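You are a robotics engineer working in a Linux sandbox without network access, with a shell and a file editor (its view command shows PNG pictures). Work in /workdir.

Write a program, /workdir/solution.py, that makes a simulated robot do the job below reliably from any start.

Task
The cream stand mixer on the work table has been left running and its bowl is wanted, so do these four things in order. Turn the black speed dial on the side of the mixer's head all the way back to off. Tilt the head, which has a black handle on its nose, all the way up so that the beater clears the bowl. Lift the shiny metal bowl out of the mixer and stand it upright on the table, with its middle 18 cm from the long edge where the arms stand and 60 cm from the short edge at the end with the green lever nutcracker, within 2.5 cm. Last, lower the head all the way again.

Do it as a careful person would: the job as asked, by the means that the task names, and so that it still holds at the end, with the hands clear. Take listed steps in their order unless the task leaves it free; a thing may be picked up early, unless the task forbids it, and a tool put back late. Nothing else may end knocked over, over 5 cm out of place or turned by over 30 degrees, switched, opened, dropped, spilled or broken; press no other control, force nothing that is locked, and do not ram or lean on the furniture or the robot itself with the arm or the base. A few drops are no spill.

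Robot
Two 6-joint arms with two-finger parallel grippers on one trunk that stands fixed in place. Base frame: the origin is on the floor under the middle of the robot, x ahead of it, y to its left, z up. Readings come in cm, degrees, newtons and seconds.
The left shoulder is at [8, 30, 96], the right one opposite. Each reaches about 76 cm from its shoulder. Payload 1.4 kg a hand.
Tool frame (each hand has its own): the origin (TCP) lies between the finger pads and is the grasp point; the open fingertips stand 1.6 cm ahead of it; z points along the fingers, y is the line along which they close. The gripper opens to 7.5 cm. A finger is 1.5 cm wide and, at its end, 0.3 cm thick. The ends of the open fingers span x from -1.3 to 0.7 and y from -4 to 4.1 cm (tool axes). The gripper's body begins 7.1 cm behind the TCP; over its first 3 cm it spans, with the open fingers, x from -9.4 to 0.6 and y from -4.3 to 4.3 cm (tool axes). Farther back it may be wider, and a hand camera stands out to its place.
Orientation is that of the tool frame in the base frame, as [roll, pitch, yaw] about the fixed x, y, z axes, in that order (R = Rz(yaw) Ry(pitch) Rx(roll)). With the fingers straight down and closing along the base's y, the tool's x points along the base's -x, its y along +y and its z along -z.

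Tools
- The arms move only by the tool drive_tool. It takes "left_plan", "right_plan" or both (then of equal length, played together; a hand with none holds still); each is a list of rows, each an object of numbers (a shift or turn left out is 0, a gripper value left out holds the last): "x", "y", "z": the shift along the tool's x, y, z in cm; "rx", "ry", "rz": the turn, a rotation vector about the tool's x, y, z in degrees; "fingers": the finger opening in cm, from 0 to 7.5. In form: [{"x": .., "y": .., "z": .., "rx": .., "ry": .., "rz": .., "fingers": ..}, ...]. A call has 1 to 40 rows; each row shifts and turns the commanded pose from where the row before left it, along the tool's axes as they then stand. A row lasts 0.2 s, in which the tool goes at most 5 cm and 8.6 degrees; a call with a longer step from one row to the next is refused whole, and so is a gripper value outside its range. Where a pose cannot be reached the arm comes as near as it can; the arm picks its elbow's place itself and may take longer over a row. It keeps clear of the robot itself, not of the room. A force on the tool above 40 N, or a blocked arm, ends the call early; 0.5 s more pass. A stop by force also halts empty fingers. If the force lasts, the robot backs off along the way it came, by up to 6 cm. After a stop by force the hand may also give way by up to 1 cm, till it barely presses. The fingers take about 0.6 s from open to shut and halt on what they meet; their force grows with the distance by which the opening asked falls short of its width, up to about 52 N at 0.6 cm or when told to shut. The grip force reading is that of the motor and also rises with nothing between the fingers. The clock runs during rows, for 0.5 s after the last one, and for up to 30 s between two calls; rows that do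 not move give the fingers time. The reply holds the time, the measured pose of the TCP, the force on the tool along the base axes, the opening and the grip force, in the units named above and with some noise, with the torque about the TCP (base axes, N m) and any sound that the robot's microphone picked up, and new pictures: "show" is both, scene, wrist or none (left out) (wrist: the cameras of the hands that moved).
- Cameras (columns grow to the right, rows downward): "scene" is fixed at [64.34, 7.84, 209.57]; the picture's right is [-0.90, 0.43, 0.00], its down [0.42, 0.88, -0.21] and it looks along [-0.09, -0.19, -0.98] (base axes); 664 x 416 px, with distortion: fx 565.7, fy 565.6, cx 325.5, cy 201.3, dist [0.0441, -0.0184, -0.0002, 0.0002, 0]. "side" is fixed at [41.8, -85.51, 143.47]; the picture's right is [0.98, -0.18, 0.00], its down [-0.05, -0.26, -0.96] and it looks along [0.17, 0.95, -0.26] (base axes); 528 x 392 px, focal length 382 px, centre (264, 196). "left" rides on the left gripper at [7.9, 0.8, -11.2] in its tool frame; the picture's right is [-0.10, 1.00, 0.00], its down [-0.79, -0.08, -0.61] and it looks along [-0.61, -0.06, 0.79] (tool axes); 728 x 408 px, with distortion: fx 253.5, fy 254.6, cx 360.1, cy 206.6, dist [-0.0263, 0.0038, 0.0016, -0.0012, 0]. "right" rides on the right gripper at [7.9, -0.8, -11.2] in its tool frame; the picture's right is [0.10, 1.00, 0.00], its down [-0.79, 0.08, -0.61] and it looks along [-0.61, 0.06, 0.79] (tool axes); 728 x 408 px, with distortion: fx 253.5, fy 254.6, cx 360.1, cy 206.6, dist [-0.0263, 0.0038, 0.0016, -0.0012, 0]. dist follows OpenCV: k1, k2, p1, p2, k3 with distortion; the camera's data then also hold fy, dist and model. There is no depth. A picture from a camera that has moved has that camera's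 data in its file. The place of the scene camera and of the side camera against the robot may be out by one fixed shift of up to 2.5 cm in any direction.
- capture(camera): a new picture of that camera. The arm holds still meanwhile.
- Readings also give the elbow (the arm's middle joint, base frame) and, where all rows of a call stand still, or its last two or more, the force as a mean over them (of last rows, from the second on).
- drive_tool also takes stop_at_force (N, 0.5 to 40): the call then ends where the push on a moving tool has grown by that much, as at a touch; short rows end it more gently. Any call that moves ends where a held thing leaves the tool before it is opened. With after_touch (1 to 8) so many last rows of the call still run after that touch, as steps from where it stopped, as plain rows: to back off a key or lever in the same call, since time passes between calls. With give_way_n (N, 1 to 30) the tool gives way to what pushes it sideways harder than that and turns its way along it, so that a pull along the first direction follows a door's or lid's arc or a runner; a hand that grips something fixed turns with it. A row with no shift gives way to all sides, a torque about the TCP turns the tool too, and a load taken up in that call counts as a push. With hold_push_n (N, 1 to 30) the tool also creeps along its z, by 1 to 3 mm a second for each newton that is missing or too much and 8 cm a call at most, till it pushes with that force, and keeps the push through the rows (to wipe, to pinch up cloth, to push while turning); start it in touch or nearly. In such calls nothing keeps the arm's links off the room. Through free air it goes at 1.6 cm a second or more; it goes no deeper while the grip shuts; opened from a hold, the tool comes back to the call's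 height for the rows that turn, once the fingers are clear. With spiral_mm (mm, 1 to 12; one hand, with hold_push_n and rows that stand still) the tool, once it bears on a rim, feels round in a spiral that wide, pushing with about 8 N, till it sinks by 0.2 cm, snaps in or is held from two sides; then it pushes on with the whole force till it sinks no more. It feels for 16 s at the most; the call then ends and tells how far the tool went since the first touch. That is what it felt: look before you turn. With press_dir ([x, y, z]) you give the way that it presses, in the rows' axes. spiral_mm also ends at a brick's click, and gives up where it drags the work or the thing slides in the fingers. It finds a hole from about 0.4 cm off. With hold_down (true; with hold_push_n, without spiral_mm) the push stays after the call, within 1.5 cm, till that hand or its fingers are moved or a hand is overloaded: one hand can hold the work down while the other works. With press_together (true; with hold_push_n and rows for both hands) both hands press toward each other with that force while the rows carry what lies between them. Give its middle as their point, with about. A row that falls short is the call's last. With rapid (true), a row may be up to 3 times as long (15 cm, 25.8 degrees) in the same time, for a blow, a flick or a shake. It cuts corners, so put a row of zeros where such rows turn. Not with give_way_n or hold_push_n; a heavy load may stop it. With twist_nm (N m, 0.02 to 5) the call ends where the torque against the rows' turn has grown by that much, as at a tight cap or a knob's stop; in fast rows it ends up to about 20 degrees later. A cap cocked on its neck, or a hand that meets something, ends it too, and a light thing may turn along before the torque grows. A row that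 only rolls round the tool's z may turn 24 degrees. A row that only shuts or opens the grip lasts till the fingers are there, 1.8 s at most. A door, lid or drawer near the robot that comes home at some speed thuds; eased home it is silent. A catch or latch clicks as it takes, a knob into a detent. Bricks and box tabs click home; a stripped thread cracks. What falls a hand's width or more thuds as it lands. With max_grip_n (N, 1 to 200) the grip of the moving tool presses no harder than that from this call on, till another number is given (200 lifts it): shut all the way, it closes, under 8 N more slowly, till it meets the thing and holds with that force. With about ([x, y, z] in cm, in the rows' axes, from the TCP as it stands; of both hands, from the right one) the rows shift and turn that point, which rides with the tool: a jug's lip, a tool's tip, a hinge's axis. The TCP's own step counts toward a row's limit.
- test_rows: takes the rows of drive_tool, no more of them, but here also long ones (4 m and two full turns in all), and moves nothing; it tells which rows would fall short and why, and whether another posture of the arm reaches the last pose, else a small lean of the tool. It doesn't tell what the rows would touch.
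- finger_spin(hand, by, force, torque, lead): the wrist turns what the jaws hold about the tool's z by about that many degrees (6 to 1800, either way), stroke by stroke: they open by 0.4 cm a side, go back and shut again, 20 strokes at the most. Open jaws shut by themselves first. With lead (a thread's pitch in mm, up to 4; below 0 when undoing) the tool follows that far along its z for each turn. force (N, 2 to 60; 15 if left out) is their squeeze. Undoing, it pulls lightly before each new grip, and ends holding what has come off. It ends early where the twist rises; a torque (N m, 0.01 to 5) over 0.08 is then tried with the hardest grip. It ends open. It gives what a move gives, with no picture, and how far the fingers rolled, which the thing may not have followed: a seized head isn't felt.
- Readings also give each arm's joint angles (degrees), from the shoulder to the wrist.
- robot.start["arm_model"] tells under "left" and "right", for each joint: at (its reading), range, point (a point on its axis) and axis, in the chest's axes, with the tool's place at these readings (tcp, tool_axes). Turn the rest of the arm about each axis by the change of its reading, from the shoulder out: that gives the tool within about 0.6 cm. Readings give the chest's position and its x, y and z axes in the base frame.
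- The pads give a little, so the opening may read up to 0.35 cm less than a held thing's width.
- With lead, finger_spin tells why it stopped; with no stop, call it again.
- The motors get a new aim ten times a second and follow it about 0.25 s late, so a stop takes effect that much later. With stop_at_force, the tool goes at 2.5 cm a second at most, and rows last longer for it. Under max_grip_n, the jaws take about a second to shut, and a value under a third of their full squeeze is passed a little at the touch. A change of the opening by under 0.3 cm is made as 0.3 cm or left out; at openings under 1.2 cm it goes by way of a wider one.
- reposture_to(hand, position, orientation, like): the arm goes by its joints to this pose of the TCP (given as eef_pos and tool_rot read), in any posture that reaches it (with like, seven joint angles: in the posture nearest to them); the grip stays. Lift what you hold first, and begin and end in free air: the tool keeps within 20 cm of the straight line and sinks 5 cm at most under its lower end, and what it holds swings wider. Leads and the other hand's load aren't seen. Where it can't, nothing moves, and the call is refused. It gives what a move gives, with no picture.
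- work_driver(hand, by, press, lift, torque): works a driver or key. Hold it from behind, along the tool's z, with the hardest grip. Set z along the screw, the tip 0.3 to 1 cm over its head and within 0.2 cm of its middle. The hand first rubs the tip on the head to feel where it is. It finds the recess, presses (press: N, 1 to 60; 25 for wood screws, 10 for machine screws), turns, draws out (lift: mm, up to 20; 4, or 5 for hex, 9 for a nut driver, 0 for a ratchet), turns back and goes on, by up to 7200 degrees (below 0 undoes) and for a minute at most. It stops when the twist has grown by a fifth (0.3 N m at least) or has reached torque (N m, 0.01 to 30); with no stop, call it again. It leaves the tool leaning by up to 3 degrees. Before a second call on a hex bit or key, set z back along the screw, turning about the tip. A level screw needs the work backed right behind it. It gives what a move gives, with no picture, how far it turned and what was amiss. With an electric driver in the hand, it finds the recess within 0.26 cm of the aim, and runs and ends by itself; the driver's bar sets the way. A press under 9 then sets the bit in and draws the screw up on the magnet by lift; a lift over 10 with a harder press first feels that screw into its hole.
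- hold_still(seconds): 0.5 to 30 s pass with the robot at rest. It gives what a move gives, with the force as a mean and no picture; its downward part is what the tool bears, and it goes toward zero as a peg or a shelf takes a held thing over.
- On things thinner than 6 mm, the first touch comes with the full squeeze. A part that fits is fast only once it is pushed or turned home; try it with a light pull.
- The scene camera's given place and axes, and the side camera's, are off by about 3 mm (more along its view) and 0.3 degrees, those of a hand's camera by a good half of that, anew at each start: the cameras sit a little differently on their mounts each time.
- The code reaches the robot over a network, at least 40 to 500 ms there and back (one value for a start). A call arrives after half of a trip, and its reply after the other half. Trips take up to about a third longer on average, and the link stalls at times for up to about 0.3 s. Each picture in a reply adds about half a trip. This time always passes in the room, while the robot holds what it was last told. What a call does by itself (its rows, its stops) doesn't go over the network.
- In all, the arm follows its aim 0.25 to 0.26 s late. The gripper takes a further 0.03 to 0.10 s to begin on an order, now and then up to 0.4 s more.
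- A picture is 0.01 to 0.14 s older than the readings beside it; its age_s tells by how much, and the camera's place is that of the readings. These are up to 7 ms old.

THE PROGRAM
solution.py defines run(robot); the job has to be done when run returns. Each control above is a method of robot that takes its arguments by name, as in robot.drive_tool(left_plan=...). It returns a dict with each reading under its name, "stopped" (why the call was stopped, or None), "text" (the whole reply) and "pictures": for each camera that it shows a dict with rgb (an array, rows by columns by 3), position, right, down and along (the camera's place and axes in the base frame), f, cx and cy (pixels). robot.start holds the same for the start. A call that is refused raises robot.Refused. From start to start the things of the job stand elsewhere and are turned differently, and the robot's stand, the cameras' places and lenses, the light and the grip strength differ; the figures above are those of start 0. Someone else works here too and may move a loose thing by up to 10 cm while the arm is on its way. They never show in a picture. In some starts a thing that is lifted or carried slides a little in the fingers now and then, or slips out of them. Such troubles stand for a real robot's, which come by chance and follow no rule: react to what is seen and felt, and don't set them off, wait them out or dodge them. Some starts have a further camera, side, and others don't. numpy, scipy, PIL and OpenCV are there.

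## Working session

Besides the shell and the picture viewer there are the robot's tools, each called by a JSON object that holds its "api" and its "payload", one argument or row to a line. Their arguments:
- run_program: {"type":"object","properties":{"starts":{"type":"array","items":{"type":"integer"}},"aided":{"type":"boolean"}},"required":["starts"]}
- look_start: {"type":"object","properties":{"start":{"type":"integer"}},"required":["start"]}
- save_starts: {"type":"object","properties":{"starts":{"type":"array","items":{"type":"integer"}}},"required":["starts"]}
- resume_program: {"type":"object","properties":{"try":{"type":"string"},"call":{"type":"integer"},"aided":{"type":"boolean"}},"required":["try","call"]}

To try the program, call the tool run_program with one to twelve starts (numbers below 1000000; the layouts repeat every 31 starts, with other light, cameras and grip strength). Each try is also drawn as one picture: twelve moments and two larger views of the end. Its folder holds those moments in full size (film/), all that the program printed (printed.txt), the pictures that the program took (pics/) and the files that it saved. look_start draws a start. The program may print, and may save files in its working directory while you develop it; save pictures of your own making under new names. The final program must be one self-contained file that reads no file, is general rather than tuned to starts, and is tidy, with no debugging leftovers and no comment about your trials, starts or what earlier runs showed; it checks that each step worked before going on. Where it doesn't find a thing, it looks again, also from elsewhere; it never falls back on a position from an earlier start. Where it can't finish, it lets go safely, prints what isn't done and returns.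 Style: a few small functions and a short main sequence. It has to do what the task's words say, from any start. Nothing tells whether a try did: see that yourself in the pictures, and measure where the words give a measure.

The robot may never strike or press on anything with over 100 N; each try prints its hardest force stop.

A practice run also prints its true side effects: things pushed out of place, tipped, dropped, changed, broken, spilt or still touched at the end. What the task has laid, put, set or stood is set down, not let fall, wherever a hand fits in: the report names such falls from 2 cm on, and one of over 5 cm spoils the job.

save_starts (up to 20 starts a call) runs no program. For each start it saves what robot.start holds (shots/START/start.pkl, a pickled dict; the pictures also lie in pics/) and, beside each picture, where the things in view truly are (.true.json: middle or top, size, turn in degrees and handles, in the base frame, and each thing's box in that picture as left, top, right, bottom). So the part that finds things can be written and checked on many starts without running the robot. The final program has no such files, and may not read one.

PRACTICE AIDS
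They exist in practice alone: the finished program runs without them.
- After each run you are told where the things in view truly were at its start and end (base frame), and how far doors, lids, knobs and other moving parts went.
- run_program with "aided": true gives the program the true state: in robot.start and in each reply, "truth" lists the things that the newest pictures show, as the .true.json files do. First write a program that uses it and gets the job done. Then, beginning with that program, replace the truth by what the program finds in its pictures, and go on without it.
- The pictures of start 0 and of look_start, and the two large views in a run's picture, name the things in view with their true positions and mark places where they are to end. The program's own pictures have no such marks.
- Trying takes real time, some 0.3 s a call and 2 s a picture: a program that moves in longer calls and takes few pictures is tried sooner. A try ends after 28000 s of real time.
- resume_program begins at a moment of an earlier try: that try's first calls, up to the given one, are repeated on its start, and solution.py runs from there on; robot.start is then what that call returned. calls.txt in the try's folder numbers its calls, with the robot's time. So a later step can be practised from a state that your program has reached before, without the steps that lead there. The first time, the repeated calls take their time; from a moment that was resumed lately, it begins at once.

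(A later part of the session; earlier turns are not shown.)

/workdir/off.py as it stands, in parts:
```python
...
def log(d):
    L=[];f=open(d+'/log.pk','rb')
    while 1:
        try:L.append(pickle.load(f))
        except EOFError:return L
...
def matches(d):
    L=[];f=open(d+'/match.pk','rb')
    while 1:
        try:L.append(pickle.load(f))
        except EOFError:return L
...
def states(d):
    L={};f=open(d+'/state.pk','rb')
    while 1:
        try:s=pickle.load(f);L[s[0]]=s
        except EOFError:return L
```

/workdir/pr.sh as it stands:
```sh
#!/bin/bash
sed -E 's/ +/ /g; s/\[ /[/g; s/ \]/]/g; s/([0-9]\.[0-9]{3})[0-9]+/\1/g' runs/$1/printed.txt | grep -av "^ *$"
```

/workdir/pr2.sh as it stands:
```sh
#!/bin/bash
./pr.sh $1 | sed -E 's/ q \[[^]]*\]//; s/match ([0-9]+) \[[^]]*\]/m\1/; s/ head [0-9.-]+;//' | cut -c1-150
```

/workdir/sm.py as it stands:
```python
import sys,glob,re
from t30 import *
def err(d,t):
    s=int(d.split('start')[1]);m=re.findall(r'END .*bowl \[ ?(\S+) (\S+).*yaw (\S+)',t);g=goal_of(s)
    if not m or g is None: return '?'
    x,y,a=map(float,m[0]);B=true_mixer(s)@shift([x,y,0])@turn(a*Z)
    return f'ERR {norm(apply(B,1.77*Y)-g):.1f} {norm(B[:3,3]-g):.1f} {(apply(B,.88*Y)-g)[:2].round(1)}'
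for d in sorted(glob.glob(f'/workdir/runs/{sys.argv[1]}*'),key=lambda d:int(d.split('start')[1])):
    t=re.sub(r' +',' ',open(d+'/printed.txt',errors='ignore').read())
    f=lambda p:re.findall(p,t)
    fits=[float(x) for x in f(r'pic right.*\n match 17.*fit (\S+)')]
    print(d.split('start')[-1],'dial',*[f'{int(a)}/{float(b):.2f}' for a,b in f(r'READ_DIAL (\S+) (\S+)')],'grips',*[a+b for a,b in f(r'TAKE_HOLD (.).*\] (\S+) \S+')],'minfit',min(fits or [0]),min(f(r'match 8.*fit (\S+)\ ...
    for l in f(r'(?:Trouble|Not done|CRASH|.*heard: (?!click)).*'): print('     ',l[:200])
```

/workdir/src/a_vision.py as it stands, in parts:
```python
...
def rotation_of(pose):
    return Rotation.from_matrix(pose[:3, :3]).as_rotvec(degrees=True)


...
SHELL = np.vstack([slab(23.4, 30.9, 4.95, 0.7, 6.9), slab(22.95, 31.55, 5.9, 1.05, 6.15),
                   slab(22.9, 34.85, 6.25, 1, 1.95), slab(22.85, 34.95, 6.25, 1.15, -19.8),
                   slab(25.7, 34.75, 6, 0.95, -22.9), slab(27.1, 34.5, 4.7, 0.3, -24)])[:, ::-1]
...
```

{"api": "run_program", "payload": {
  "starts": [42,40,50,51,53,54,55,56,57,59,62,98],
  "aided": true
}}

```text
start 42: the program ran to its end; ended at 235 s after 131 calls; force stops 0; side effects: none; picture: runs/028_start42/film.png
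truly, at the start (base frame, cm): stand mixer speed dial middle [69.9, -20.5, 108.8], turned to 60.0 degrees (shut 0.0, open 120.0); stand mixer head middle [69.8, -10.0, 108.6], turned to -0.0 degrees (shut 0.0, open 50.0); mixer bowl middle [62.8, -5.6, 91.6], turned -135.0 degrees; stand mixer beater middle [64.1, -4.4, 93.1], turned to 2952.6 degrees (shut 0.0, open 180.0); stand mixer middle [69.0, -9.3, 91.2], turned -135.0 degrees; daisy head middle [80.5, 30.2, 80.7], turned -50.0 degrees; daisy head middle [82.0, 17.2, 80.7], turned 30.0 degrees
truly, at the end (base frame, cm): stand mixer speed dial middle [69.9, -20.5, 108.8], turned to 0.0 degrees (shut 0.0, open 120.0); stand mixer head middle [69.8, -10.0, 108.6], turned to -0.0 degrees (shut 0.0, open 50.0); mixer bowl middle [64.2, 19.6, 87.5], turned -150.0 degrees; stand mixer beater middle [64.0, -4.3, 93.1], turned to 19362.0 degrees (shut 0.0, open 180.0); stand mixer middle [69.0, -9.3, 91.2], turned -135.0 degrees
truly, parts that move: stand mixer speed dial turns from 0 (shut) to 120 (open) degrees: 60 at the start, -0 to 60 on the way, 0 at the end; stand mixer head turns from 0 (shut) to 50 (open) degrees: -0 at the start, -0 to 50 on the way, -0 at the end; stand mixer beater turns from 0 (shut) to 180 (open) degrees: 2952.6 at the start, 2952.6 to 19362 on the way, 19362 at the end; typewriter Z key slides from 0 (shut) to 12 (open) mm: -0 at the start, -0 to -0 on the way, -0 at the end; typewriter A key slides from 0 (shut) to 12 (open) mm: -0 at the start, -0 to -0 on the way, -0 at the end; typewriter X key slides from 0 (shut) to 12 (open) mm: -0 at the start, -0 to -0 on the way, -0 at the end; typewriter Q key slides from 0 (shut) to 12 (open) mm: -0 at the start, -0 to -0 on the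 way, -0 at the end; typewriter 1 key slides from 0 (shut) to 12 (open) mm: -0 at the start, -0 to -0 on the way, -0 at the end

start 40: the program ran to its end; ended at 475 s after 322 calls; force stops 0; side effects: none; picture: runs/028_start40/film.png
truly, at the start (base frame, cm): stand mixer speed dial middle [69.9, -20.6, 108.8], turned to 60.0 degrees (shut 0.0, open 120.0); stand mixer head middle [69.8, -10.1, 108.6], turned to -0.0 degrees (shut 0.0, open 50.0); mixer bowl middle [62.8, -5.7, 91.6], turned -135.0 degrees; stand mixer beater middle [64.1, -4.5, 93.1], turned to 2952.6 degrees (shut 0.0, open 180.0); stand mixer middle [69.0, -9.4, 91.2], turned -135.0 degrees; daisy head middle [80.5, 30.1, 80.7], turned -50.0 degrees; daisy head middle [82.0, 17.1, 80.7], turned 30.0 degrees
truly, at the end (base frame, cm): stand mixer speed dial middle [69.9, -20.6, 108.8], turned to 0.0 degrees (shut 0.0, open 120.0); stand mixer head middle [69.8, -10.1, 108.6], turned to -0.0 degrees (shut 0.0, open 50.0); mixer bowl middle [64.6, 19.1, 87.5], turned -151.0 degrees; stand mixer beater middle [64.1, -4.5, 93.1], turned to 17058.0 degrees (shut 0.0, open 180.0); stand mixer middle [69.0, -9.4, 91.2], turned -135.0 degrees
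truly, parts that move: stand mixer speed dial turns from 0 (shut) to 120 (open) degrees: 60 at the start, -0 to 60 on the way, 0 at the end; stand mixer head turns from 0 (shut) to 50 (open) degrees: -0 at the start, -0 to 50 on the way, -0 at the end; stand mixer beater turns from 0 (shut) to 180 (open) degrees: 2952.6 at the start, 2952.6 to 17058 on the way, 17058 at the end; typewriter Z key slides from 0 (shut) to 12 (open) mm: -0 at the start, -0 to -0 on the way, -0 at the end; typewriter A key slides from 0 (shut) to 12 (open) mm: -0 at the start, -0 to -0 on the way, -0 at the end; typewriter X key slides from 0 (shut) to 12 (open) mm: -0 at the start, -0 to -0 on the way, -0 at the end; typewriter S key slides from 0 (shut) to 12 (open) mm: -0 at the start, -0 to -0 on the way, -0 at the end; typewriter C key slides from 0 (shut) to 12 (open) mm: -0 at the start, -0 to -0 on the way, -0 at the end

start 50: the program ran to its end; ended at 239 s after 126 calls; force stops 0; side effects: none; picture: runs/028_start50/film.png
truly, at the start (base frame, cm): stand mixer speed dial middle [69.9, -33.9, 108.8], turned to 60.0 degrees (shut 0.0, open 120.0); stand mixer head middle [69.8, -23.4, 108.6], turned to -0.0 degrees (shut 0.0, open 50.0); mixer bowl middle [62.8, -19.0, 91.6], turned -135.0 degrees; work table top [90.0, -35.0, 80.0], turned -90.0 degrees; stand mixer beater middle [64.1, -17.8, 93.1], turned to 2952.6 degrees (shut 0.0, open 180.0); stand mixer middle [69.0, -22.7, 91.2], turned -135.0 degrees; daisy head middle [80.5, 16.8, 80.7], turned -50.0 degrees
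truly, at the end (base frame, cm): stand mixer speed dial middle [69.9, -33.9, 108.8], turned to 0.0 degrees (shut 0.0, open 120.0); stand mixer head middle [69.8, -23.4, 108.6], turned to -0.0 degrees (shut 0.0, open 50.0); mixer bowl middle [64.2, 19.7, 87.5], turned -156.0 degrees; work table top [90.0, -35.0, 80.0], turned -90.0 degrees; stand mixer beater middle [64.1, -17.8, 93.1], turned to 19563.6 degrees (shut 0.0, open 180.0); stand mixer middle [69.0, -22.7, 91.2], turned -135.0 degrees
truly, parts that move: stand mixer speed dial turns from 0 (shut) to 120 (open) degrees: 60 at the start, -0 to 60.2 on the way, 0 at the end; stand mixer head turns from 0 (shut) to 50 (open) degrees: -0 at the start, -0 to 50 on the way, -0 at the end; stand mixer beater turns from 0 (shut) to 180 (open) degrees: 2952.6 at the start, 2952.6 to 19563.6 on the way, 19563.6 at the end; typewriter Z key slides from 0 (shut) to 12 (open) mm: -0 at the start, -0 to -0 on the way, -0 at the end; typewriter X key slides from 0 (shut) to 12 (open) mm: -0 at the start, -0 to -0 on the way, -0 at the end; typewriter A key slides from 0 (shut) to 12 (open) mm: -0 at the start, -0 to -0 on the way, -0 at the end; typewriter S key slides from 0 (shut) to 12 (open) mm: -0 at the start, -0 to -0 on the way, -0 at the end; typewriter C key slides from 0 (shut) to 12 (open) mm: -0 at the start, -0 to -0 on the way, -0 at the end

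start 51: the program ran to its end; ended at 197 s after 125 calls; force stops 0; side effects: none; picture: runs/028_start51/film.png
truly, at the start (base frame, cm): stand mixer speed dial middle [69.9, -25.7, 108.8], turned to 60.0 degrees (shut 0.0, open 120.0); stand mixer head middle [69.8, -15.2, 108.6], turned to -0.0 degrees (shut 0.0, open 50.0); mixer bowl middle [62.8, -10.8, 91.6], turned -135.0 degrees; work table top [90.0, -40.0, 80.0], turned -90.0 degrees; stand mixer beater middle [64.1, -9.6, 93.1], turned to 2952.6 degrees (shut 0.0, open 180.0); stand mixer middle [69.0, -14.5, 91.2], turned -135.0 degrees; daisy head middle [80.5, 25.0, 80.7], turned -50.0 degrees
truly, at the end (base frame, cm): stand mixer speed dial middle [69.9, -25.7, 108.8], turned to 0.0 degrees (shut 0.0, open 120.0); stand mixer head middle [69.8, -15.2, 108.6], turned to -0.0 degrees (shut 0.0, open 50.0); mixer bowl middle [63.2, 14.8, 87.5], turned -149.0 degrees; work table top [90.0, -40.0, 80.0], turned -90.0 degrees; stand mixer beater middle [64.0, -9.6, 93.1], turned to 17252.4 degrees (shut 0.0, open 180.0); stand mixer middle [69.0, -14.5, 91.2], turned -135.0 degrees
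truly, parts that move: stand mixer speed dial turns from 0 (shut) to 120 (open) degrees: 60 at the start, -0 to 60 on the way, 0 at the end; stand mixer head turns from 0 (shut) to 50 (open) degrees: -0 at the start, -0 to 50 on the way, -0 at the end; stand mixer beater turns from 0 (shut) to 180 (open) degrees: 2952.6 at the start, 2952.6 to 17252.4 on the way, 17252.4 at the end; typewriter Z key slides from 0 (shut) to 12 (open) mm: -0 at the start, -0 to -0 on the way, -0 at the end; typewriter A key slides from 0 (shut) to 12 (open) mm: -0 at the start, -0 to -0 on the way, -0 at the end; typewriter Q key slides from 0 (shut) to 12 (open) mm: -0 at the start, -0 to -0 on the way, -0 at the end; typewriter X key slides from 0 (shut) to 12 (open) mm: -0 at the start, -0 to -0 on the way, -0 at the end; typewriter 1 key slides from 0 (shut) to 12 (open) mm: -0 at the start, -0 to -0 on the way, -0 at the end

start 53: the program ran to its end; ended at 230 s after 128 calls; force stops 0; side effects: none; picture: runs/028_start53/film.png
truly, at the start (base frame, cm): stand mixer speed dial middle [69.9, -27.6, 108.8], turned to 60.0 degrees (shut 0.0, open 120.0); stand mixer head middle [69.8, -17.1, 108.6], turned to -0.0 degrees (shut 0.0, open 50.0); mixer bowl middle [62.8, -12.7, 91.6], turned -135.0 degrees; stand mixer beater middle [64.1, -11.5, 93.1], turned to 2952.6 degrees (shut 0.0, open 180.0); stand mixer middle [69.0, -16.4, 91.2], turned -135.0 degrees; daisy head middle [80.5, 23.1, 80.7], turned -50.0 degrees; daisy head middle [84.0, 29.6, 80.7], turned -90.0 degrees
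truly, at the end (base frame, cm): stand mixer speed dial middle [69.9, -27.6, 108.8], turned to 0.0 degrees (shut 0.0, open 120.0); stand mixer head middle [69.8, -17.1, 108.6], turned to -0.0 degrees (shut 0.0, open 50.0); mixer bowl middle [63.7, 24.9, 87.5], turned -149.0 degrees; stand mixer beater middle [64.1, -11.5, 93.1], turned to 18786.0 degrees (shut 0.0, open 180.0); stand mixer middle [69.0, -16.4, 91.2], turned -135.0 degrees
truly, parts that move: stand mixer speed dial turns from 0 (shut) to 120 (open) degrees: 60 at the start, -0 to 60.1 on the way, 0 at the end; stand mixer head turns from 0 (shut) to 50 (open) degrees: -0 at the start, -0 to 50 on the way, -0 at the end; stand mixer beater turns from 0 (shut) to 180 (open) degrees: 2952.6 at the start, 2952.6 to 18786 on the way, 18786 at the end; typewriter Z key slides from 0 (shut) to 12 (open) mm: -0 at the start, -0 to -0 on the way, -0 at the end; typewriter X key slides from 0 (shut) to 12 (open) mm: -0 at the start, -0 to -0 on the way, -0 at the end; typewriter A key slides from 0 (shut) to 12 (open) mm: -0 at the start, -0 to -0 on the way, -0 at the end; typewriter S key slides from 0 (shut) to 12 (open) mm: -0 at the start, -0 to -0 on the way, -0 at the end; typewriter C key slides from 0 (shut) to 12 (open) mm: -0 at the start, -0 to -0 on the way, -0 at the end

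start 54: the program ran to its end; ended at 203 s after 128 calls; force stops 0; side effects: none; picture: runs/028_start54/film.png
truly, at the start (base frame, cm): stand mixer speed dial middle [69.9, -26.6, 108.8], turned to 60.0 degrees (shut 0.0, open 120.0); stand mixer head middle [69.8, -16.1, 108.6], turned to -0.0 degrees (shut 0.0, open 50.0); mixer bowl middle [62.8, -11.7, 91.6], turned -135.0 degrees; work table top [90.0, -30.0, 80.0], turned -90.0 degrees; stand mixer beater middle [64.1, -10.5, 93.1], turned to 2967.0 degrees (shut 0.0, open 180.0); stand mixer middle [69.0, -15.4, 91.2], turned -135.0 degrees; daisy head middle [80.5, 24.1, 80.7], turned -50.0 degrees
truly, at the end (base frame, cm): stand mixer speed dial middle [69.9, -26.6, 108.8], turned to 0.0 degrees (shut 0.0, open 120.0); stand mixer head middle [69.8, -16.1, 108.6], turned to -0.0 degrees (shut 0.0, open 50.0); mixer bowl middle [64.5, 24.0, 87.5], turned -151.0 degrees; work table top [90.0, -30.0, 80.0], turned -90.0 degrees; stand mixer beater middle [64.0, -10.5, 93.1], turned to 17238.0 degrees (shut 0.0, open 180.0); stand mixer middle [69.0, -15.4, 91.2], turned -135.0 degrees
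truly, parts that move: stand mixer speed dial turns from 0 (shut) to 120 (open) degrees: 60 at the start, -0 to 60.1 on the way, 0 at the end; stand mixer head turns from 0 (shut) to 50 (open) degrees: -0 at the start, -0 to 50 on the way, -0 at the end; stand mixer beater turns from 0 (shut) to 180 (open) degrees: 2967 at the start, 2967 to 17238 on the way, 17238 at the end; typewriter Z key slides from 0 (shut) to 12 (open) mm: -0 at the start, -0 to -0 on the way, -0 at the end; typewriter X key slides from 0 (shut) to 12 (open) mm: -0 at the start, -0 to -0 on the way, -0 at the end; typewriter A key slides from 0 (shut) to 12 (open) mm: -0 at the start, -0 to -0 on the way, -0 at the end; typewriter S key slides from 0 (shut) to 12 (open) mm: -0 at the start, -0 to -0 on the way, -0 at the end; typewriter C key slides from 0 (shut) to 12 (open) mm: -0 at the start, -0 to -0 on the way, -0 at the end

start 55: the program ran to its end; ended at 233 s after 129 calls; force stops 0; side effects: none; picture: runs/028_start55/film.png
truly, at the start (base frame, cm): stand mixer speed dial middle [69.9, -29.3, 108.8], turned to 60.0 degrees (shut 0.0, open 120.0); stand mixer head middle [69.8, -18.8, 108.6], turned to -0.0 degrees (shut 0.0, open 50.0); mixer bowl middle [62.8, -14.4, 91.6], turned -135.0 degrees; stand mixer beater middle [64.1, -13.2, 93.1], turned to 2952.6 degrees (shut 0.0, open 180.0); stand mixer middle [69.0, -18.1, 91.2], turned -135.0 degrees; daisy head middle [80.5, 21.4, 80.7], turned -50.0 degrees; daisy head middle [84.0, 27.9, 80.7], turned -90.0 degrees
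truly, at the end (base frame, cm): stand mixer speed dial middle [69.9, -29.3, 108.8], turned to 0.0 degrees (shut 0.0, open 120.0); stand mixer head middle [69.8, -18.8, 108.6], turned to -0.0 degrees (shut 0.0, open 50.0); mixer bowl middle [63.9, 20.0, 87.5], turned -152.0 degrees; stand mixer beater middle [64.1, -13.1, 93.1], turned to 18562.8 degrees (shut 0.0, open 180.0); stand mixer middle [69.0, -18.1, 91.2], turned -135.0 degrees
truly, parts that move: stand mixer speed dial turns from 0 (shut) to 120 (open) degrees: 60 at the start, -0 to 60 on the way, 0 at the end; stand mixer head turns from 0 (shut) to 50 (open) degrees: -0 at the start, -0 to 50 on the way, -0 at the end; stand mixer beater turns from 0 (shut) to 180 (open) degrees: 2952.6 at the start, 2952.6 to 18562.8 on the way, 18562.8 at the end; typewriter Z key slides from 0 (shut) to 12 (open) mm: -0 at the start, -0 to -0 on the way, -0 at the end; typewriter A key slides from 0 (shut) to 12 (open) mm: -0 at the start, -0 to -0 on the way, -0 at the end; typewriter X key slides from 0 (shut) to 12 (open) mm: -0 at the start, -0 to -0 on the way, -0 at the end; typewriter S key slides from 0 (shut) to 12 (open) mm: -0 at the start, -0 to -0 on the way, -0 at the end; typewriter Q key slides from 0 (shut) to 12 (open) mm: -0 at the start, -0 to -0 on the way, -0 at the end

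start 56: the program ran to its end; ended at 201 s after 120 calls; force stops 0; side effects: none; picture: runs/028_start56/film.png
truly, at the start (base frame, cm): stand mixer speed dial middle [69.9, -18.1, 108.8], turned to 60.0 degrees (shut 0.0, open 120.0); stand mixer head middle [69.8, -7.6, 108.6], turned to -0.0 degrees (shut 0.0, open 50.0); mixer bowl middle [62.8, -3.2, 91.6], turned -135.0 degrees; work table top [90.0, -35.0, 80.0], turned -90.0 degrees; stand mixer beater middle [64.1, -2.0, 93.1], turned to 2952.6 degrees (shut 0.0, open 180.0); stand mixer middle [69.0, -6.9, 91.2], turned -135.0 degrees; daisy head middle [80.5, 32.6, 80.7], turned -50.0 degrees; daisy head middle [82.0, 19.6, 80.7], turned 30.0 degrees
truly, at the end (base frame, cm): stand mixer speed dial middle [69.9, -18.1, 108.8], turned to 0.0 degrees (shut 0.0, open 120.0); stand mixer head middle [69.8, -7.6, 108.6], turned to -0.0 degrees (shut 0.0, open 50.0); mixer bowl middle [64.6, 19.4, 87.5], turned -150.0 degrees; work table top [90.0, -35.0, 80.0], turned -90.0 degrees; stand mixer beater middle [64.1, -2.0, 93.1], turned to 18109.2 degrees (shut 0.0, open 180.0); stand mixer middle [69.0, -6.9, 91.2], turned -135.0 degrees
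truly, parts that move: stand mixer speed dial turns from 0 (shut) to 120 (open) degrees: 60 at the start, -0 to 60 on the way, 0 at the end; stand mixer head turns from 0 (shut) to 50 (open) degrees: -0 at the start, -0 to 50 on the way, -0 at the end; stand mixer beater turns from 0 (shut) to 180 (open) degrees: 2952.6 at the start, 2952.6 to 18109.2 on the way, 18109.2 at the end; typewriter A key slides from 0 (shut) to 12 (open) mm: -0 at the start, -0 to -0 on the way, -0 at the end; typewriter Q key slides from 0 (shut) to 12 (open) mm: -0 at the start, -0 to -0 on the way, -0 at the end

start 57: the program ran to its end; ended at 200 s after 125 calls; force stops 0; side effects: none; picture: runs/028_start57/film.png
truly, at the start (base frame, cm): stand mixer speed dial middle [69.9, -27.4, 108.8], turned to 60.0 degrees (shut 0.0, open 120.0); stand mixer head middle [69.8, -16.9, 108.6], turned to -0.0 degrees (shut 0.0, open 50.0); mixer bowl middle [62.8, -12.5, 91.6], turned -135.0 degrees; stand mixer beater middle [64.1, -11.3, 93.1], turned to 2952.6 degrees (shut 0.0, open 180.0); stand mixer middle [69.0, -16.2, 91.2], turned -135.0 degrees; daisy head middle [80.5, 23.3, 80.7], turned -50.0 degrees; daisy head middle [84.0, 29.8, 80.7], turned -90.0 degrees
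truly, at the end (base frame, cm): stand mixer speed dial middle [69.9, -27.4, 108.8], turned to 0.0 degrees (shut 0.0, open 120.0); stand mixer head middle [69.8, -16.9, 108.6], turned to -0.0 degrees (shut 0.0, open 50.0); mixer bowl middle [64.2, 14.8, 87.5], turned -150.0 degrees; stand mixer beater middle [64.0, -11.2, 93.1], turned to 16834.8 degrees (shut 0.0, open 180.0); stand mixer middle [69.0, -16.2, 91.2], turned -135.0 degrees
truly, parts that move: stand mixer speed dial turns from 0 (shut) to 120 (open) degrees: 60 at the start, -0 to 60.1 on the way, 0 at the end; stand mixer head turns from 0 (shut) to 50 (open) degrees: -0 at the start, -0 to 50 on the way, -0 at the end; stand mixer beater turns from 0 (shut) to 180 (open) degrees: 2952.6 at the start, 2952.6 to 16834.8 on the way, 16834.8 at the end; typewriter Z key slides from 0 (shut) to 12 (open) mm: -0 at the start, -0 to -0 on the way, -0 at the end; typewriter A key slides from 0 (shut) to 12 (open) mm: -0 at the start, -0 to -0 on the way, -0 at the end; typewriter X key slides from 0 (shut) to 12 (open) mm: -0 at the start, -0 to -0 on the way, -0 at the end; typewriter Q key slides from 0 (shut) to 12 (open) mm: -0 at the start, -0 to -0 on the way, -0 at the end; typewriter 1 key slides from 0 (shut) to 12 (open) mm: -0 at the start, -0 to -0 on the way, -0 at the end

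start 59: the program ran to its end; ended at 198 s after 127 calls; force stops 0; side effects: none; picture: runs/028_start59/film.png
truly, at the start (base frame, cm): stand mixer speed dial middle [69.9, -19.6, 108.8], turned to 60.0 degrees (shut 0.0, open 120.0); stand mixer head middle [69.8, -9.1, 108.6], turned to -0.0 degrees (shut 0.0, open 50.0); mixer bowl middle [62.8, -4.7, 91.6], turned -135.0 degrees; stand mixer beater middle [64.1, -3.5, 93.1], turned to 2952.6 degrees (shut 0.0, open 180.0); stand mixer middle [69.0, -8.4, 91.2], turned -135.0 degrees; daisy head middle [80.5, 31.1, 80.7], turned -50.0 degrees; daisy head middle [82.0, 18.1, 80.7], turned 30.0 degrees
truly, at the end (base frame, cm): stand mixer speed dial middle [69.9, -19.6, 108.8], turned to 0.0 degrees (shut 0.0, open 120.0); stand mixer head middle [69.8, -9.1, 108.6], turned to -0.0 degrees (shut 0.0, open 50.0); mixer bowl middle [64.4, 19.6, 87.5], turned -150.0 degrees; stand mixer beater middle [64.1, -3.5, 93.1], turned to 16626.0 degrees (shut 0.0, open 180.0); stand mixer middle [69.0, -8.4, 91.2], turned -135.0 degrees
truly, parts that move: stand mixer speed dial turns from 0 (shut) to 120 (open) degrees: 60 at the start, -0 to 60.2 on the way, 0 at the end; stand mixer head turns from 0 (shut) to 50 (open) degrees: -0 at the start, -0 to 50 on the way, -0 at the end; stand mixer beater turns from 0 (shut) to 180 (open) degrees: 2952.6 at the start, 2952.6 to 16626 on the way, 16626 at the end; typewriter Z key slides from 0 (shut) to 12 (open) mm: -0 at the start, -0 to -0 on the way, -0 at the end; typewriter A key slides from 0 (shut) to 12 (open) mm: -0 at the start, -0 to -0 on the way, -0 at the end; typewriter Q key slides from 0 (shut) to 12 (open) mm: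 -0 at the start, -0 to -0 on the way, -0 at the end; typewriter X key slides from 0 (shut) to 12 (open) mm: -0 at the start, -0 to -0 on the way, -0 at the end; typewriter 1 key slides from 0 (shut) to 12 (open) mm: -0 at the start, -0 to -0 on the way, -0 at the end

start 62: the program ran to its end; ended at 203 s after 123 calls; force stops 0; side effects: none; picture: runs/028_start62/film.png
truly, at the start (base frame, cm): stand mixer speed dial middle [69.9, -28.8, 108.8], turned to 60.0 degrees (shut 0.0, open 120.0); stand mixer head middle [69.8, -18.3, 108.6], turned to -0.0 degrees (shut 0.0, open 50.0); mixer bowl middle [62.8, -13.9, 91.6], turned -135.0 degrees; work table top [90.0, -45.0, 80.0], turned -90.0 degrees; stand mixer beater middle [64.1, -12.7, 93.1], turned to 2952.6 degrees (shut 0.0, open 180.0); stand mixer middle [69.0, -17.6, 91.2], turned -135.0 degrees; daisy head middle [80.5, 21.9, 80.7], turned -50.0 degrees; daisy head middle [84.0, 28.4, 80.7], turned -90.0 degrees
truly, at the end (base frame, cm): stand mixer speed dial middle [69.9, -28.8, 108.8], turned to 0.0 degrees (shut 0.0, open 120.0); stand mixer head middle [69.8, -18.3, 108.6], turned to -0.0 degrees (shut 0.0, open 50.0); mixer bowl middle [64.5, 10.1, 87.5], turned -150.0 degrees; work table top [90.0, -45.0, 80.0], turned -90.0 degrees; stand mixer beater middle [64.0, -12.7, 93.1], turned to 17605.2 degrees (shut 0.0, open 180.0); stand mixer middle [69.0, -17.6, 91.2], turned -135.0 degrees
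truly, parts that move: stand mixer speed dial turns from 0 (shut) to 120 (open) degrees: 60 at the start, -0 to 60.1 on the way, 0 at the end; stand mixer head turns from 0 (shut) to 50 (open) degrees: -0 at the start, -0 to 50 on the way, -0 at the end; stand mixer beater turns from 0 (shut) to 180 (open) degrees: 2952.6 at the start, 2952.6 to 17605.2 on the way, 17605.2 at the end; typewriter Z key slides from 0 (shut) to 12 (open) mm: -0 at the start, -0 to -0 on the way, -0 at the end; typewriter A key slides from 0 (shut) to 12 (open) mm: -0 at the start, -0 to -0 on the way, -0 at the end; typewriter Q key slides from 0 (shut) to 12 (open) mm: -0 at the start, -0 to -0 on the way, -0 at the end

start 98: the program ran to its end; ended at 213 s after 132 calls; force stops 0; side effects: none; picture: runs/028_start98/film.png
truly, at the start (base frame, cm): stand mixer speed dial middle [69.9, -8.5, 108.8], turned to 60.0 degrees (shut 0.0, open 120.0); stand mixer head middle [69.8, 2.0, 108.6], turned to -0.0 degrees (shut 0.0, open 50.0); mixer bowl middle [62.8, 6.4, 91.6], turned -135.0 degrees; work table top [90.0, -25.0, 80.0], turned -90.0 degrees; stand mixer beater middle [64.1, 7.6, 93.1], turned to 2952.6 degrees (shut 0.0, open 180.0); daisy head middle [82.0, 29.2, 80.7], turned 30.0 degrees; daisy head middle [80.5, 42.2, 80.7], turned -50.0 degrees; stand mixer middle [69.0, 2.7, 91.2], turned -135.0 degrees
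truly, at the end (base frame, cm): stand mixer speed dial middle [69.9, -8.5, 108.8], turned to 0.0 degrees (shut 0.0, open 120.0); stand mixer head middle [69.8, 2.0, 108.6], turned to -0.0 degrees (shut 0.0, open 50.0); mixer bowl middle [64.6, 29.2, 87.5], turned -135.0 degrees; work table top [90.0, -25.0, 80.0], turned -90.0 degrees; stand mixer beater middle [64.0, 7.6, 93.1], turned to 16885.2 degrees (shut 0.0, open 180.0); stand mixer middle [69.0, 2.7, 91.2], turned -135.0 degrees
truly, parts that move: stand mixer speed dial turns from 0 (shut) to 120 (open) degrees: 60 at the start, -0 to 60.1 on the way, 0 at the end; stand mixer head turns from 0 (shut) to 50 (open) degrees: -0 at the start, -0 to 50 on the way, -0 at the end; stand mixer beater turns from 0 (shut) to 180 (open) degrees: 2952.6 at the start, 2952.6 to 16885.2 on the way, 16885.2 at the end; typewriter Z key slides from 0 (shut) to 12 (open) mm: -0 at the start, -0 to -0 on the way, -0 at the end; typewriter A key slides from 0 (shut) to 12 (open) mm: -0 at the start, -0 to -0 on the way, -0 at the end; typewriter Q key slides from 0 (shut) to 12 (open) mm: -0 at the start, -0 to -0 on the way, -0 at the end; flower press crank turns from 0 (shut) to 1800 (open) degrees: 0 at the start, 0 to 0 on the way, 0 at the end
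```

```bash
cd /workdir; python3 sm.py 028 | sed -E 's/dial.*minfit//; s/head.*tilt 0//' | uniq -c | cut -c5-; ./pr2.sh 028_start40 | sed -n '/Done: tilt/,/Done: stand/p' | grep -aE "DRAW|TAKE|Trouble|WATCH|SET|pic scene" | cut -c1-125
```

```text
  1 40  0.146 0.121 miss 25.6 0.5 0.5 top 50.0 t 474 |  ERR 1.0 1.2 [ 0.4 -0.5]
  8       Trouble: the right arm was stopped: stopped in row 2 (right hand): the held thing left the tool; the commanded pose is now the measured one
  1       Not done: lower the head; see that the bowl is still in its place
  1 42  0.199 0.171 miss 25.5 0.7 0.4 0.2 0.2 top 50.0 t 229 |  ERR 0.8 0.9 [0.  0.1]
  1 50  0.179 0.149 miss 38.9 1.5 0.2 0.1 0.1 top 50.0 t 232 |  ERR 1.0 0.8 [-0.1  0.2]
  1 51  0.189 0.159 miss 25.5 0.9 0.3 0.7 0.7 top 50.0 t 192 |  ERR 1.9 0.8 [-1.1  0.3]
  1 53  0.162 0.194 miss 37.9 1.2 0.0 0.1 0.1 top 50.0 t 224 |  ERR 1.4 0.8 [-0.7  0.4]
  1 54  0.195 0.141 miss 36.2 1.4 0.4 0.4 0.3 top 50.0 t 197 |  ERR 1.1 1.1 [ 0.3 -0.6]
  1 55  0.185 0.12 miss 34.5 1.3 0.5 0.3 0.3 top 50.0 t 227 |  ERR 1.1 0.9 [-0.3  0.4]
  1 56  0.187 0.155 miss 23.0 0.1 0.1 0.1 top 50.0 t 196 |  ERR 0.7 1.2 [ 0.4 -0.2]
  1 57  0.187 0.164 miss 27.3 0.7 0.1 0.3 0.2 top 50.0 t 195 |  ERR 0.8 1.0 [-0.   0.2]
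  1 59  0.191 0.167 miss 24.6 0.7 0.1 0.0 0.0 top 49.9 t 193 |  ERR 0.7 1.1 [0.2 0.1]
  1 62  0.173 0.179 miss 23.9 0.4 0.4 0.4 top 50.0 t 197 |  ERR 0.5 1.4 [0.2 0.5]
  1 98  0.157 0.11 miss 23.5 0.6 0.2 0.5 0.5 top 50.0 t 208 |  ERR 0.9 0.9 [ 0.1 -0. ]
 [58] pic scene head 50.0
WATCH_BOWL [0. 0. 4.] 0.0 miss 25.6
WATCH_BOWL [0. 0. 4.] 0.0 miss 25.6
TAKE_HOLD right [0.06 0.07 0.04] [0. 0. 0.] 0.79 57.8
SET_DOWN asked [16.5 -18.9 -0.] felt [16.5 -18.7 0.4]
WATCH_BOWL [16. -19. -0.] -14.2 miss 0.5
WATCH_BOWL [16.1 -18.9 -0.] -13.6 miss 0.5
```

```bash
cd /workdir && ./pr.sh 028_start40 | sed -E 's/match ([0-9]+) \[[^]]*\]/m\1/; s/; bowl.*//' | sed -n '/Done: stand/,$p' | cut -c1-150 | head -75;  ./pr.sh 028_start40 | sed -n '/Done: stand/,$p' | grep -aE "TAKE|TILT|pic left" | sed -E 's/; bowl.*//'
```

```text
Done: stand the bowl on the table
 [90] pic scene head 50.0
 m15 d [0. -0. 0.] [0. 0. -0.] fit 0.28
 m15 d [0. 0. 0.] [0. 0. -0.] fit 0.279
 [91] pic left head 50.0
 m8 d [-0.2 -0.4 1.] [1.3 1.3 -0.1] fit 0.211
WATCH_TILT 50.0
 [92] r 155 at [46.4 -16.7 120.4] err [-0.2 -0. -0.1] [0 0 0] F [-5 -1 -4] w 5.54 q [14 -20 120 -14 69 -39] 
 [93] pic right head 50.0
 m17 d [-0.9 0.4 0.1] [1.1 0.2 -0.7] fit 0.252
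 [94] r 157 at [55.6 -15.5 128.6] err [-0.5 0.3 -0.3] [0 0 1] F [-7 -2 -6] w 5.54 q [13 1 93 -18 70 -34] 
 [95] r 158 at [55.6 -15.5 128.6] err [-0.5 0.3 -0.2] [0 0 1] F [-4 0 -3] w 5.54 q [13 1 93 -18 70 -34] 
 [96] pic right head 50.0
 m17 d [-0.4 -1.1 0.] [-0.9 0.6 0.2] fit 0.305
 [97] r 161 at [60.9 -12.9 129.9] err [-0.4 -0.1 0.] [1 -1 0] F [-8 -3 -6] w 5.54 q [15 15 74 -12 72 -34] 
 [98] pic right head 50.0
 m17 d [-1.4 -1.5 -0.3] [-2.1 1.6 1.2] fit 0.277
 [99] r 163 at [63.4 -11.3 130.8] err [-0.4 -0.4 0.3] [1 0 0] F [-7 -2 -5] w 5.54 q [16 24 56 -1 72 -36] 
 [100] pic right head 50.0
 m17 d [1. -0.3 -0.3] [-0.7 -1.3 0.7] fit 0.299
 [101] r 165 at [64.9 -9.8 131.] err [-0.5 -0.2 0.4] [0 0 0] F [-12 -4 -8] w 5.54 q [16 30 47 2 72 -37] 
 [102] r 166 at [65.3 -9.8 130.8] err [-0.4 -0.2 0.3] [0 0 0] F [-12 -3 -8] w 5.54 q [16 32 45 3 72 -37] 
 [103] r 168 at [65.3 -9.8 131.] err [-0.4 -0.2 0.4] [-1 -1 0] F [1 0 3] w 1.54 q [16 32 45 3 71 -38] 
TAKE_HOLD right [0.02 -0.05 0.04] [-0. -0. -1.] 1.54 26.5
 [104] r 170 at [63.2 -7.7 129.1] err [0.2 -1.9 2.1] [0 -4 -3] F [5 -3 4] w 1.5 q [19 24 62 -8 72 -45] 
 [105] r 171 at [61.2 -5.9 126.9] err [0. -1.7 2.3] [0 -4 -2] F [3 -3 5] w 1.47 q [23 20 76 -17 75 -52] 
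 [106] r 172 at [59.6 -4.3 124.6] err [0. -1.5 2.6] [0 -4 -2] F [3 -2 6] w 1.47 q [25 17 86 -26 76 -58] 
 [107] r 173 at [58.1 -2.9 121.8] err [-0. -1.2 2.5] [0 -4 -2] F [-2 -4 5] w 1.45 q [28 16 95 -34 77 -65] 
 [108] r 174 at [56.6 -1.6 118.7] err [-0.3 -0.9 2.3] [0 -3 -1] F [2 0 5] w 1.43 q [30 16 103 -42 78 -72] 
 [109] r 175 at [55.5 -0.6 115.3] err [-0.2 -0.5 1.7] [-1 -2 -1] F [-2 -1 4] w 1.42 q [31 19 109 -51 78 -79] 
 [110] r 176 at [54.7 0.2 110.6] err [-0.2 -0.2 -0.1] [-2 0 -1] F [-4 -2 2] w 1.39 q [32 23 115 -60 77 -86] heard: click
 [111] r 178 at [54.3 0.2 110.2] err [-0.1 -0.2 2.3] [2 -2 -1] F [5 3 6] w 1.62 q [32 30 116 -75 75 -94] 
 [112] pic left head -0.0
 m8 d [-3.4 3.5 5.7] [9.6 9.9 -0.5] fit 0.129
WATCH_TILT 13.1
 [113] r 180 at [54.2 0.2 110.] err [-0. -0.5 5.5] [4 -7 -1] F [8 4 10] w 1.64 q [32 31 116 -76 75 -95] 
 [114] pic left head -0.0
 m8 d [-3.5 3.6 5.8] [9.9 10.2 -0.6] fit 0.125
WATCH_TILT 13.1
 [115] r 182 at [54. 0.1 109.8] err [-0.1 -0.8 8.7] [7 -12 -2] F [6 3 12] w 1.62 q [32 31 117 -78 75 -95] 
 [116] pic left head -0.0
 m8 d [-3.6 3.7 5.9] [10.2 10.5 -0.6] fit 0.128
WATCH_TILT 13.1
 [117] r 184 at [53.8 0. 109.5] err [-0. -0.8 11.8] [9 -17 -2] F [6 3 14] w 1.58 q [32 31 118 -79 75 -95] 
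 [118] pic left head -0.0
 m8 d [-3.8 3.9 6.2] [10.6 10.9 -0.6] fit 0.125
WATCH_TILT 13.1
 [119] r 187 at [53.3 -0.2 108.9] err [0. -0.7 14.5] [12 -23 -2] F [4 2 15] w 1.46 q [32 32 119 -82 75 -96] 
 [120] pic left head -0.0
 m8 d [-4.1 4.2 6.5] [11.4 11.7 -0.6] fit 0.124
WATCH_TILT 13.1
 [121] r 190 at [52.9 -0.5 108.6] err [0.4 -0.4 17.3] [14 -28 -2] F [2 1 18] w 1.3 q [32 32 120 -84 75 -97] 
 [122] pic left head -0.0
 m8 d [-4.3 4.4 6.7] [11.8 12.1 -0.7] fit 0.129
WATCH_TILT 13.1
 [123] r 192 at [52.2 -0.8 108.2] err [0.7 0.2 20.] [17 -33 -1] F [3 1 18] w 1.09 q [32 33 122 -87 74 -98] 
 [124] pic left head -0.0
 m8 d [-4.5 4.6 7.] [12.3 12.7 -0.7] fit 0.127
WATCH_TILT 13.1
 [125] r 196 at [49.6 -2.1 84.4] err [-0.5 -0.3 -1.] [-1 1 0] F [0 0 0] w 0.0 q [32 41 132 -62 73 -95] stopped in row 2 (right hand): the held thing l
Trouble: the right arm was stopped: stopped in row 2 (right hand): the held thing left the tool; the commanded pose is now the measured one
 [126] r 196 at [49.6 -2.1 84.4] err [0. -0. -0.] [0 0 0] F [-1 1 0] w 0.0 q [32 41 132 -62 73 -95] 
 [127] r 198 at [49.6 -1.9 84.9] err [0.1 0.2 0.5] [1 -1 0] F [-1 0 -1] w 5.48 q [32 41 131 -63 73 -95] 
 [128] r 199 at [43.5 -9.2 87.1] err [0.1 0.1 -0.6] [0 1 0] F [2 2 -5] w 5.49 q [26 25 153 -66 68 -97] 
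 [129] pic scene head -0.0
 m15 d [-2.1 1.9 0.] [0. 0. -0.] fit 0.213
 m15 d [-2.1 1.9 0.] [0. -0. -0.1] fit 0.212
 [130] pic left head -0.0
 m8 d [3.3 -3.3 -5.] [-8.5 -8.7 0.5] fit 0.188
WATCH_TILT 0.9
 [131] r 205 at [43.6 -14.7 110.4] err [-0.1 0.2 -0.5] [0 1 1] F [-3 1 -3] w 5.49 q [22 -20 148 -38 76 -91] 
 [132] pic right head -0.0
 m17 d [3.3 -0.7 0.8] [4.2 -1.8 -1.8] fit 0.205
 [133] r 208 at [47.2 -7.4 107.5] err [0. -0.2 0.] [0 0 0] F [-4 -3 2] w 5.49 q [29 15 144 -84 76 -85] 
 [134] r 209 at [47.2 -7.4 107.5] err [0. -0.1 0.] [0 0 0] F [-2 -1 2] w 5.49 q [29 15 144 -84 76 -85] 
 [91] pic left head 50.0
WATCH_TILT 50.0
TAKE_HOLD right [0.02 -0.05 0.04] [-0. -0. -1.] 1.54 26.5
 [112] pic left head -0.0
WATCH_TILT 13.1
 [114] pic left head -0.0
WATCH_TILT 13.1
 [116] pic left head -0.0
WATCH_TILT 13.1
 [118] pic left head -0.0
WATCH_TILT 13.1
 [120] pic left head -0.0
WATCH_TILT 13.1
 [122] pic left head -0.0
WATCH_TILT 13.1
 [124] pic left head -0.0
WATCH_TILT 13.1
 [130] pic left head -0.0
WATCH_TILT 0.9
TAKE_HOLD right [0.03 0.25 0.04] [-0. -0. 0.] 1.78 29.0
 [143] pic left head -0.0
WATCH_TILT 13.4
 [145] pic left head -0.0
WATCH_TILT 13.4
 [147] pic left head -0.0
WATCH_TILT 13.4
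 [149] pic left head -0.0
WATCH_TILT 13.4
 [155] pic left head -0.0
WATCH_TILT 1.0
TAKE_HOLD right [0.07 0.81 -0.08] [-2. 0. 0.] 1.69 28.4
 [168] pic left head -0.0
WATCH_TILT 13.4
 [170] pic left head -0.0
WATCH_TILT 13.4
 [172] pic left head -0.0
WATCH_TILT 13.4
 [174] pic left head -0.0
WATCH_TILT 13.4
 [176] pic left head -0.0
WATCH_TILT 13.4
 [182] pic left head -0.0
WATCH_TILT 1.0
TAKE_HOLD right [0.12 0.18 0.13] [-0. -0. -1.] 1.72 27.5
 [196] pic left head -0.0
WATCH_TILT 13.4
 [198] pic left head -0.0
WATCH_TILT 13.4
 [200] pic left head -0.0
WATCH_TILT 13.4
 [202] pic left head -0.0
WATCH_TILT 13.4
 [204] pic left head -0.0
WATCH_TILT 13.4
 [206] pic left head -0.0
WATCH_TILT 13.4
 [212] pic left head -0.0
WATCH_TILT 1.0
TAKE_HOLD right [0.15 0.75 -0.] [-1. 0. 0.] 1.72 27.3
 [225] pic left head -0.0
WATCH_TILT 13.4
 [227] pic left head -0.0
WATCH_TILT 13.4
 [229] pic left head -0.0
WATCH_TILT 13.4
 [231] pic left head -0.0
WATCH_TILT 13.4
 [233] pic left head -0.0
WATCH_TILT 13.4
 [235] pic left head -0.0
WATCH_TILT 13.4
 [241] pic left head -0.0
WATCH_TILT 1.0
TAKE_HOLD right [0.08 0.29 0.05] [-1. -0. -1.] 1.72 27.9
 [254] pic left head -0.0
WATCH_TILT 13.4
 [256] pic left head -0.0
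WATCH_TILT 13.4
 [258] pic left head -0.0
WATCH_TILT 13.4
 [260] pic left head -0.0
WATCH_TILT 13.4
 [262] pic left head -0.0
WATCH_TILT 13.4
 [268] pic left head -0.0
WATCH_TILT 1.0
TAKE_HOLD right [0.01 0.83 -0.03] [-2. 0. 0.] 1.7 28.0
 [281] pic left head -0.0
WATCH_TILT 13.4
 [283] pic left head -0.0
WATCH_TILT 13.4
 [285] pic left head -0.0
WATCH_TILT 13.4
 [287] pic left head -0.0
WATCH_TILT 13.4
 [289] pic left head -0.0
WATCH_TILT 13.4
 [295] pic left head -0.0
WATCH_TILT 1.0
TAKE_HOLD right [0.06 0.71 -0.08] [-1. -0. -0.] 1.72 28.2
 [308] pic left head -0.0
WATCH_TILT 13.4
 [310] pic left head -0.0
WATCH_TILT 13.5
 [312] pic left head -0.0
WATCH_TILT 13.5
 [314] pic left head -0.0
WATCH_TILT 13.4
 [316] pic left head -0.0
WATCH_TILT 13.4
```

```bash
cd /workdir && cat > t38.py <<'E'
from off import *
U=[];D=[]
for d in sorted(glob.glob('runs/02[678]_*')):
    lg={e[0]:e for e in log(d)};ms=matches(d);S=states(d)
    hm=[m for m in ms if lg[m[0]][1]=='left' and len(m[1][0])==len(SHELL) and np.allclose(m[1][0],SHELL) and 1<lg[m[0]][3]['right_gripper_width']<2.2]
    seen=set()
    for m in hm:
        W=S[m[0]-1][1]['watched'];k=-rotation_of(inv(W)@m[2])[1];t=[t for t in lg[m[0]][2]['truth'] if t['name']=='stand mixer head'][0]['now']
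        up=k>25
        if up in seen: continue
        seen.add(up);click=any('click' in S[n][2][0][4]['text'] for n in range(m[0]-4,m[0]) if n in S)
        (U if up else D).append((int(d.split('start')[1]),k,t,click,norm(lg[m[0]][3]['right_force'])))
for A in (U,D):
    A=np.array(A);print(len(A),'kin',np.sort(A[:,1]).round(1),'\ntrue',np.sort(A[:,2]),'click',A[:,3].sum(),'F',np.sort(A[:,4]).round())
E
python3 t38.py; for d in runs/01[456]_*; do ./pr.sh $(basename $d) | grep -aE -B2 "WATCH_TILT" | grep -ao "head [-0-9.]*" | cut -c6- | tr '\n' ' '; echo; done | sed 's/-0.0/0/g; s/50.0/50/g'| sort | uniq -c
```

```text
36 kin [49.1 49.7 50.  51.1 51.1 51.3 51.6 51.7 51.9 51.9 51.9 52.  52.  52.1 52.1 52.2 52.2 52.4 52.4 52.5 52.5 52.5 52.7 52.8 53.  53.  53.1 53.2 53.2 53.6 53.6 53.7 53.7
 54.4 55.1 55.8] 
true [50. 50. 50. 50. 50. 50. 50. 50. 50. 50. 50. 50. 50. 50. 50. 50. 50. 50. 50. 50. 50. 50. 50. 50. 50. 50. 50. 50. 50. 50. 50. 50. 50. 50. 50. 50.] click 0.0 F [ 7.  8.  9.  9. 10. 11. 12. 13. 13. 14. 14. 14. 15. 16. 16. 16. 16. 16. 18. 18. 19. 19. 20. 20. 20. 20. 20. 20. 20. 21. 21. 22. 22. 22. 24. 24.]
36 kin [-1.2 -1.1 -1.  -1.  -0.9 -0.8 -0.8 -0.8 -0.7 -0.6 -0.6 -0.6 -0.6 -0.6 -0.6 -0.6 -0.6 -0.6 -0.5 -0.5 -0.5 -0.4 -0.4 -0.3 -0.3 -0.3 -0.2 -0.2 -0.2 -0.1 -0.1 -0.  -0.
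  0.3  0.6  0.7] 
true [-0. -0. -0. -0. -0. -0. -0. -0. -0. -0. -0. -0. -0. -0. -0. -0. -0. -0. -0. -0. -0. -0. -0. -0. -0. -0. -0. -0. -0. -0. -0. -0. -0. -0. -0. -0.] click 36.0 F [ 7.  8.  8.  8. 10. 10. 10. 10. 10. 11. 11. 11. 11. 11. 11. 11. 11. 12. 12. 12. 12. 12. 12. 12. 12. 12. 12. 12. 13. 13. 13. 13. 13. 13. 14. 16.]
      1 0 50 49.7 49.7 0 0 
      1 0 50 49.9 49.9 0 0 
      1 0 50 50 
     20 0 50 50 50 0 0 
      1 0 50 50 50 0.7 0.2 
```

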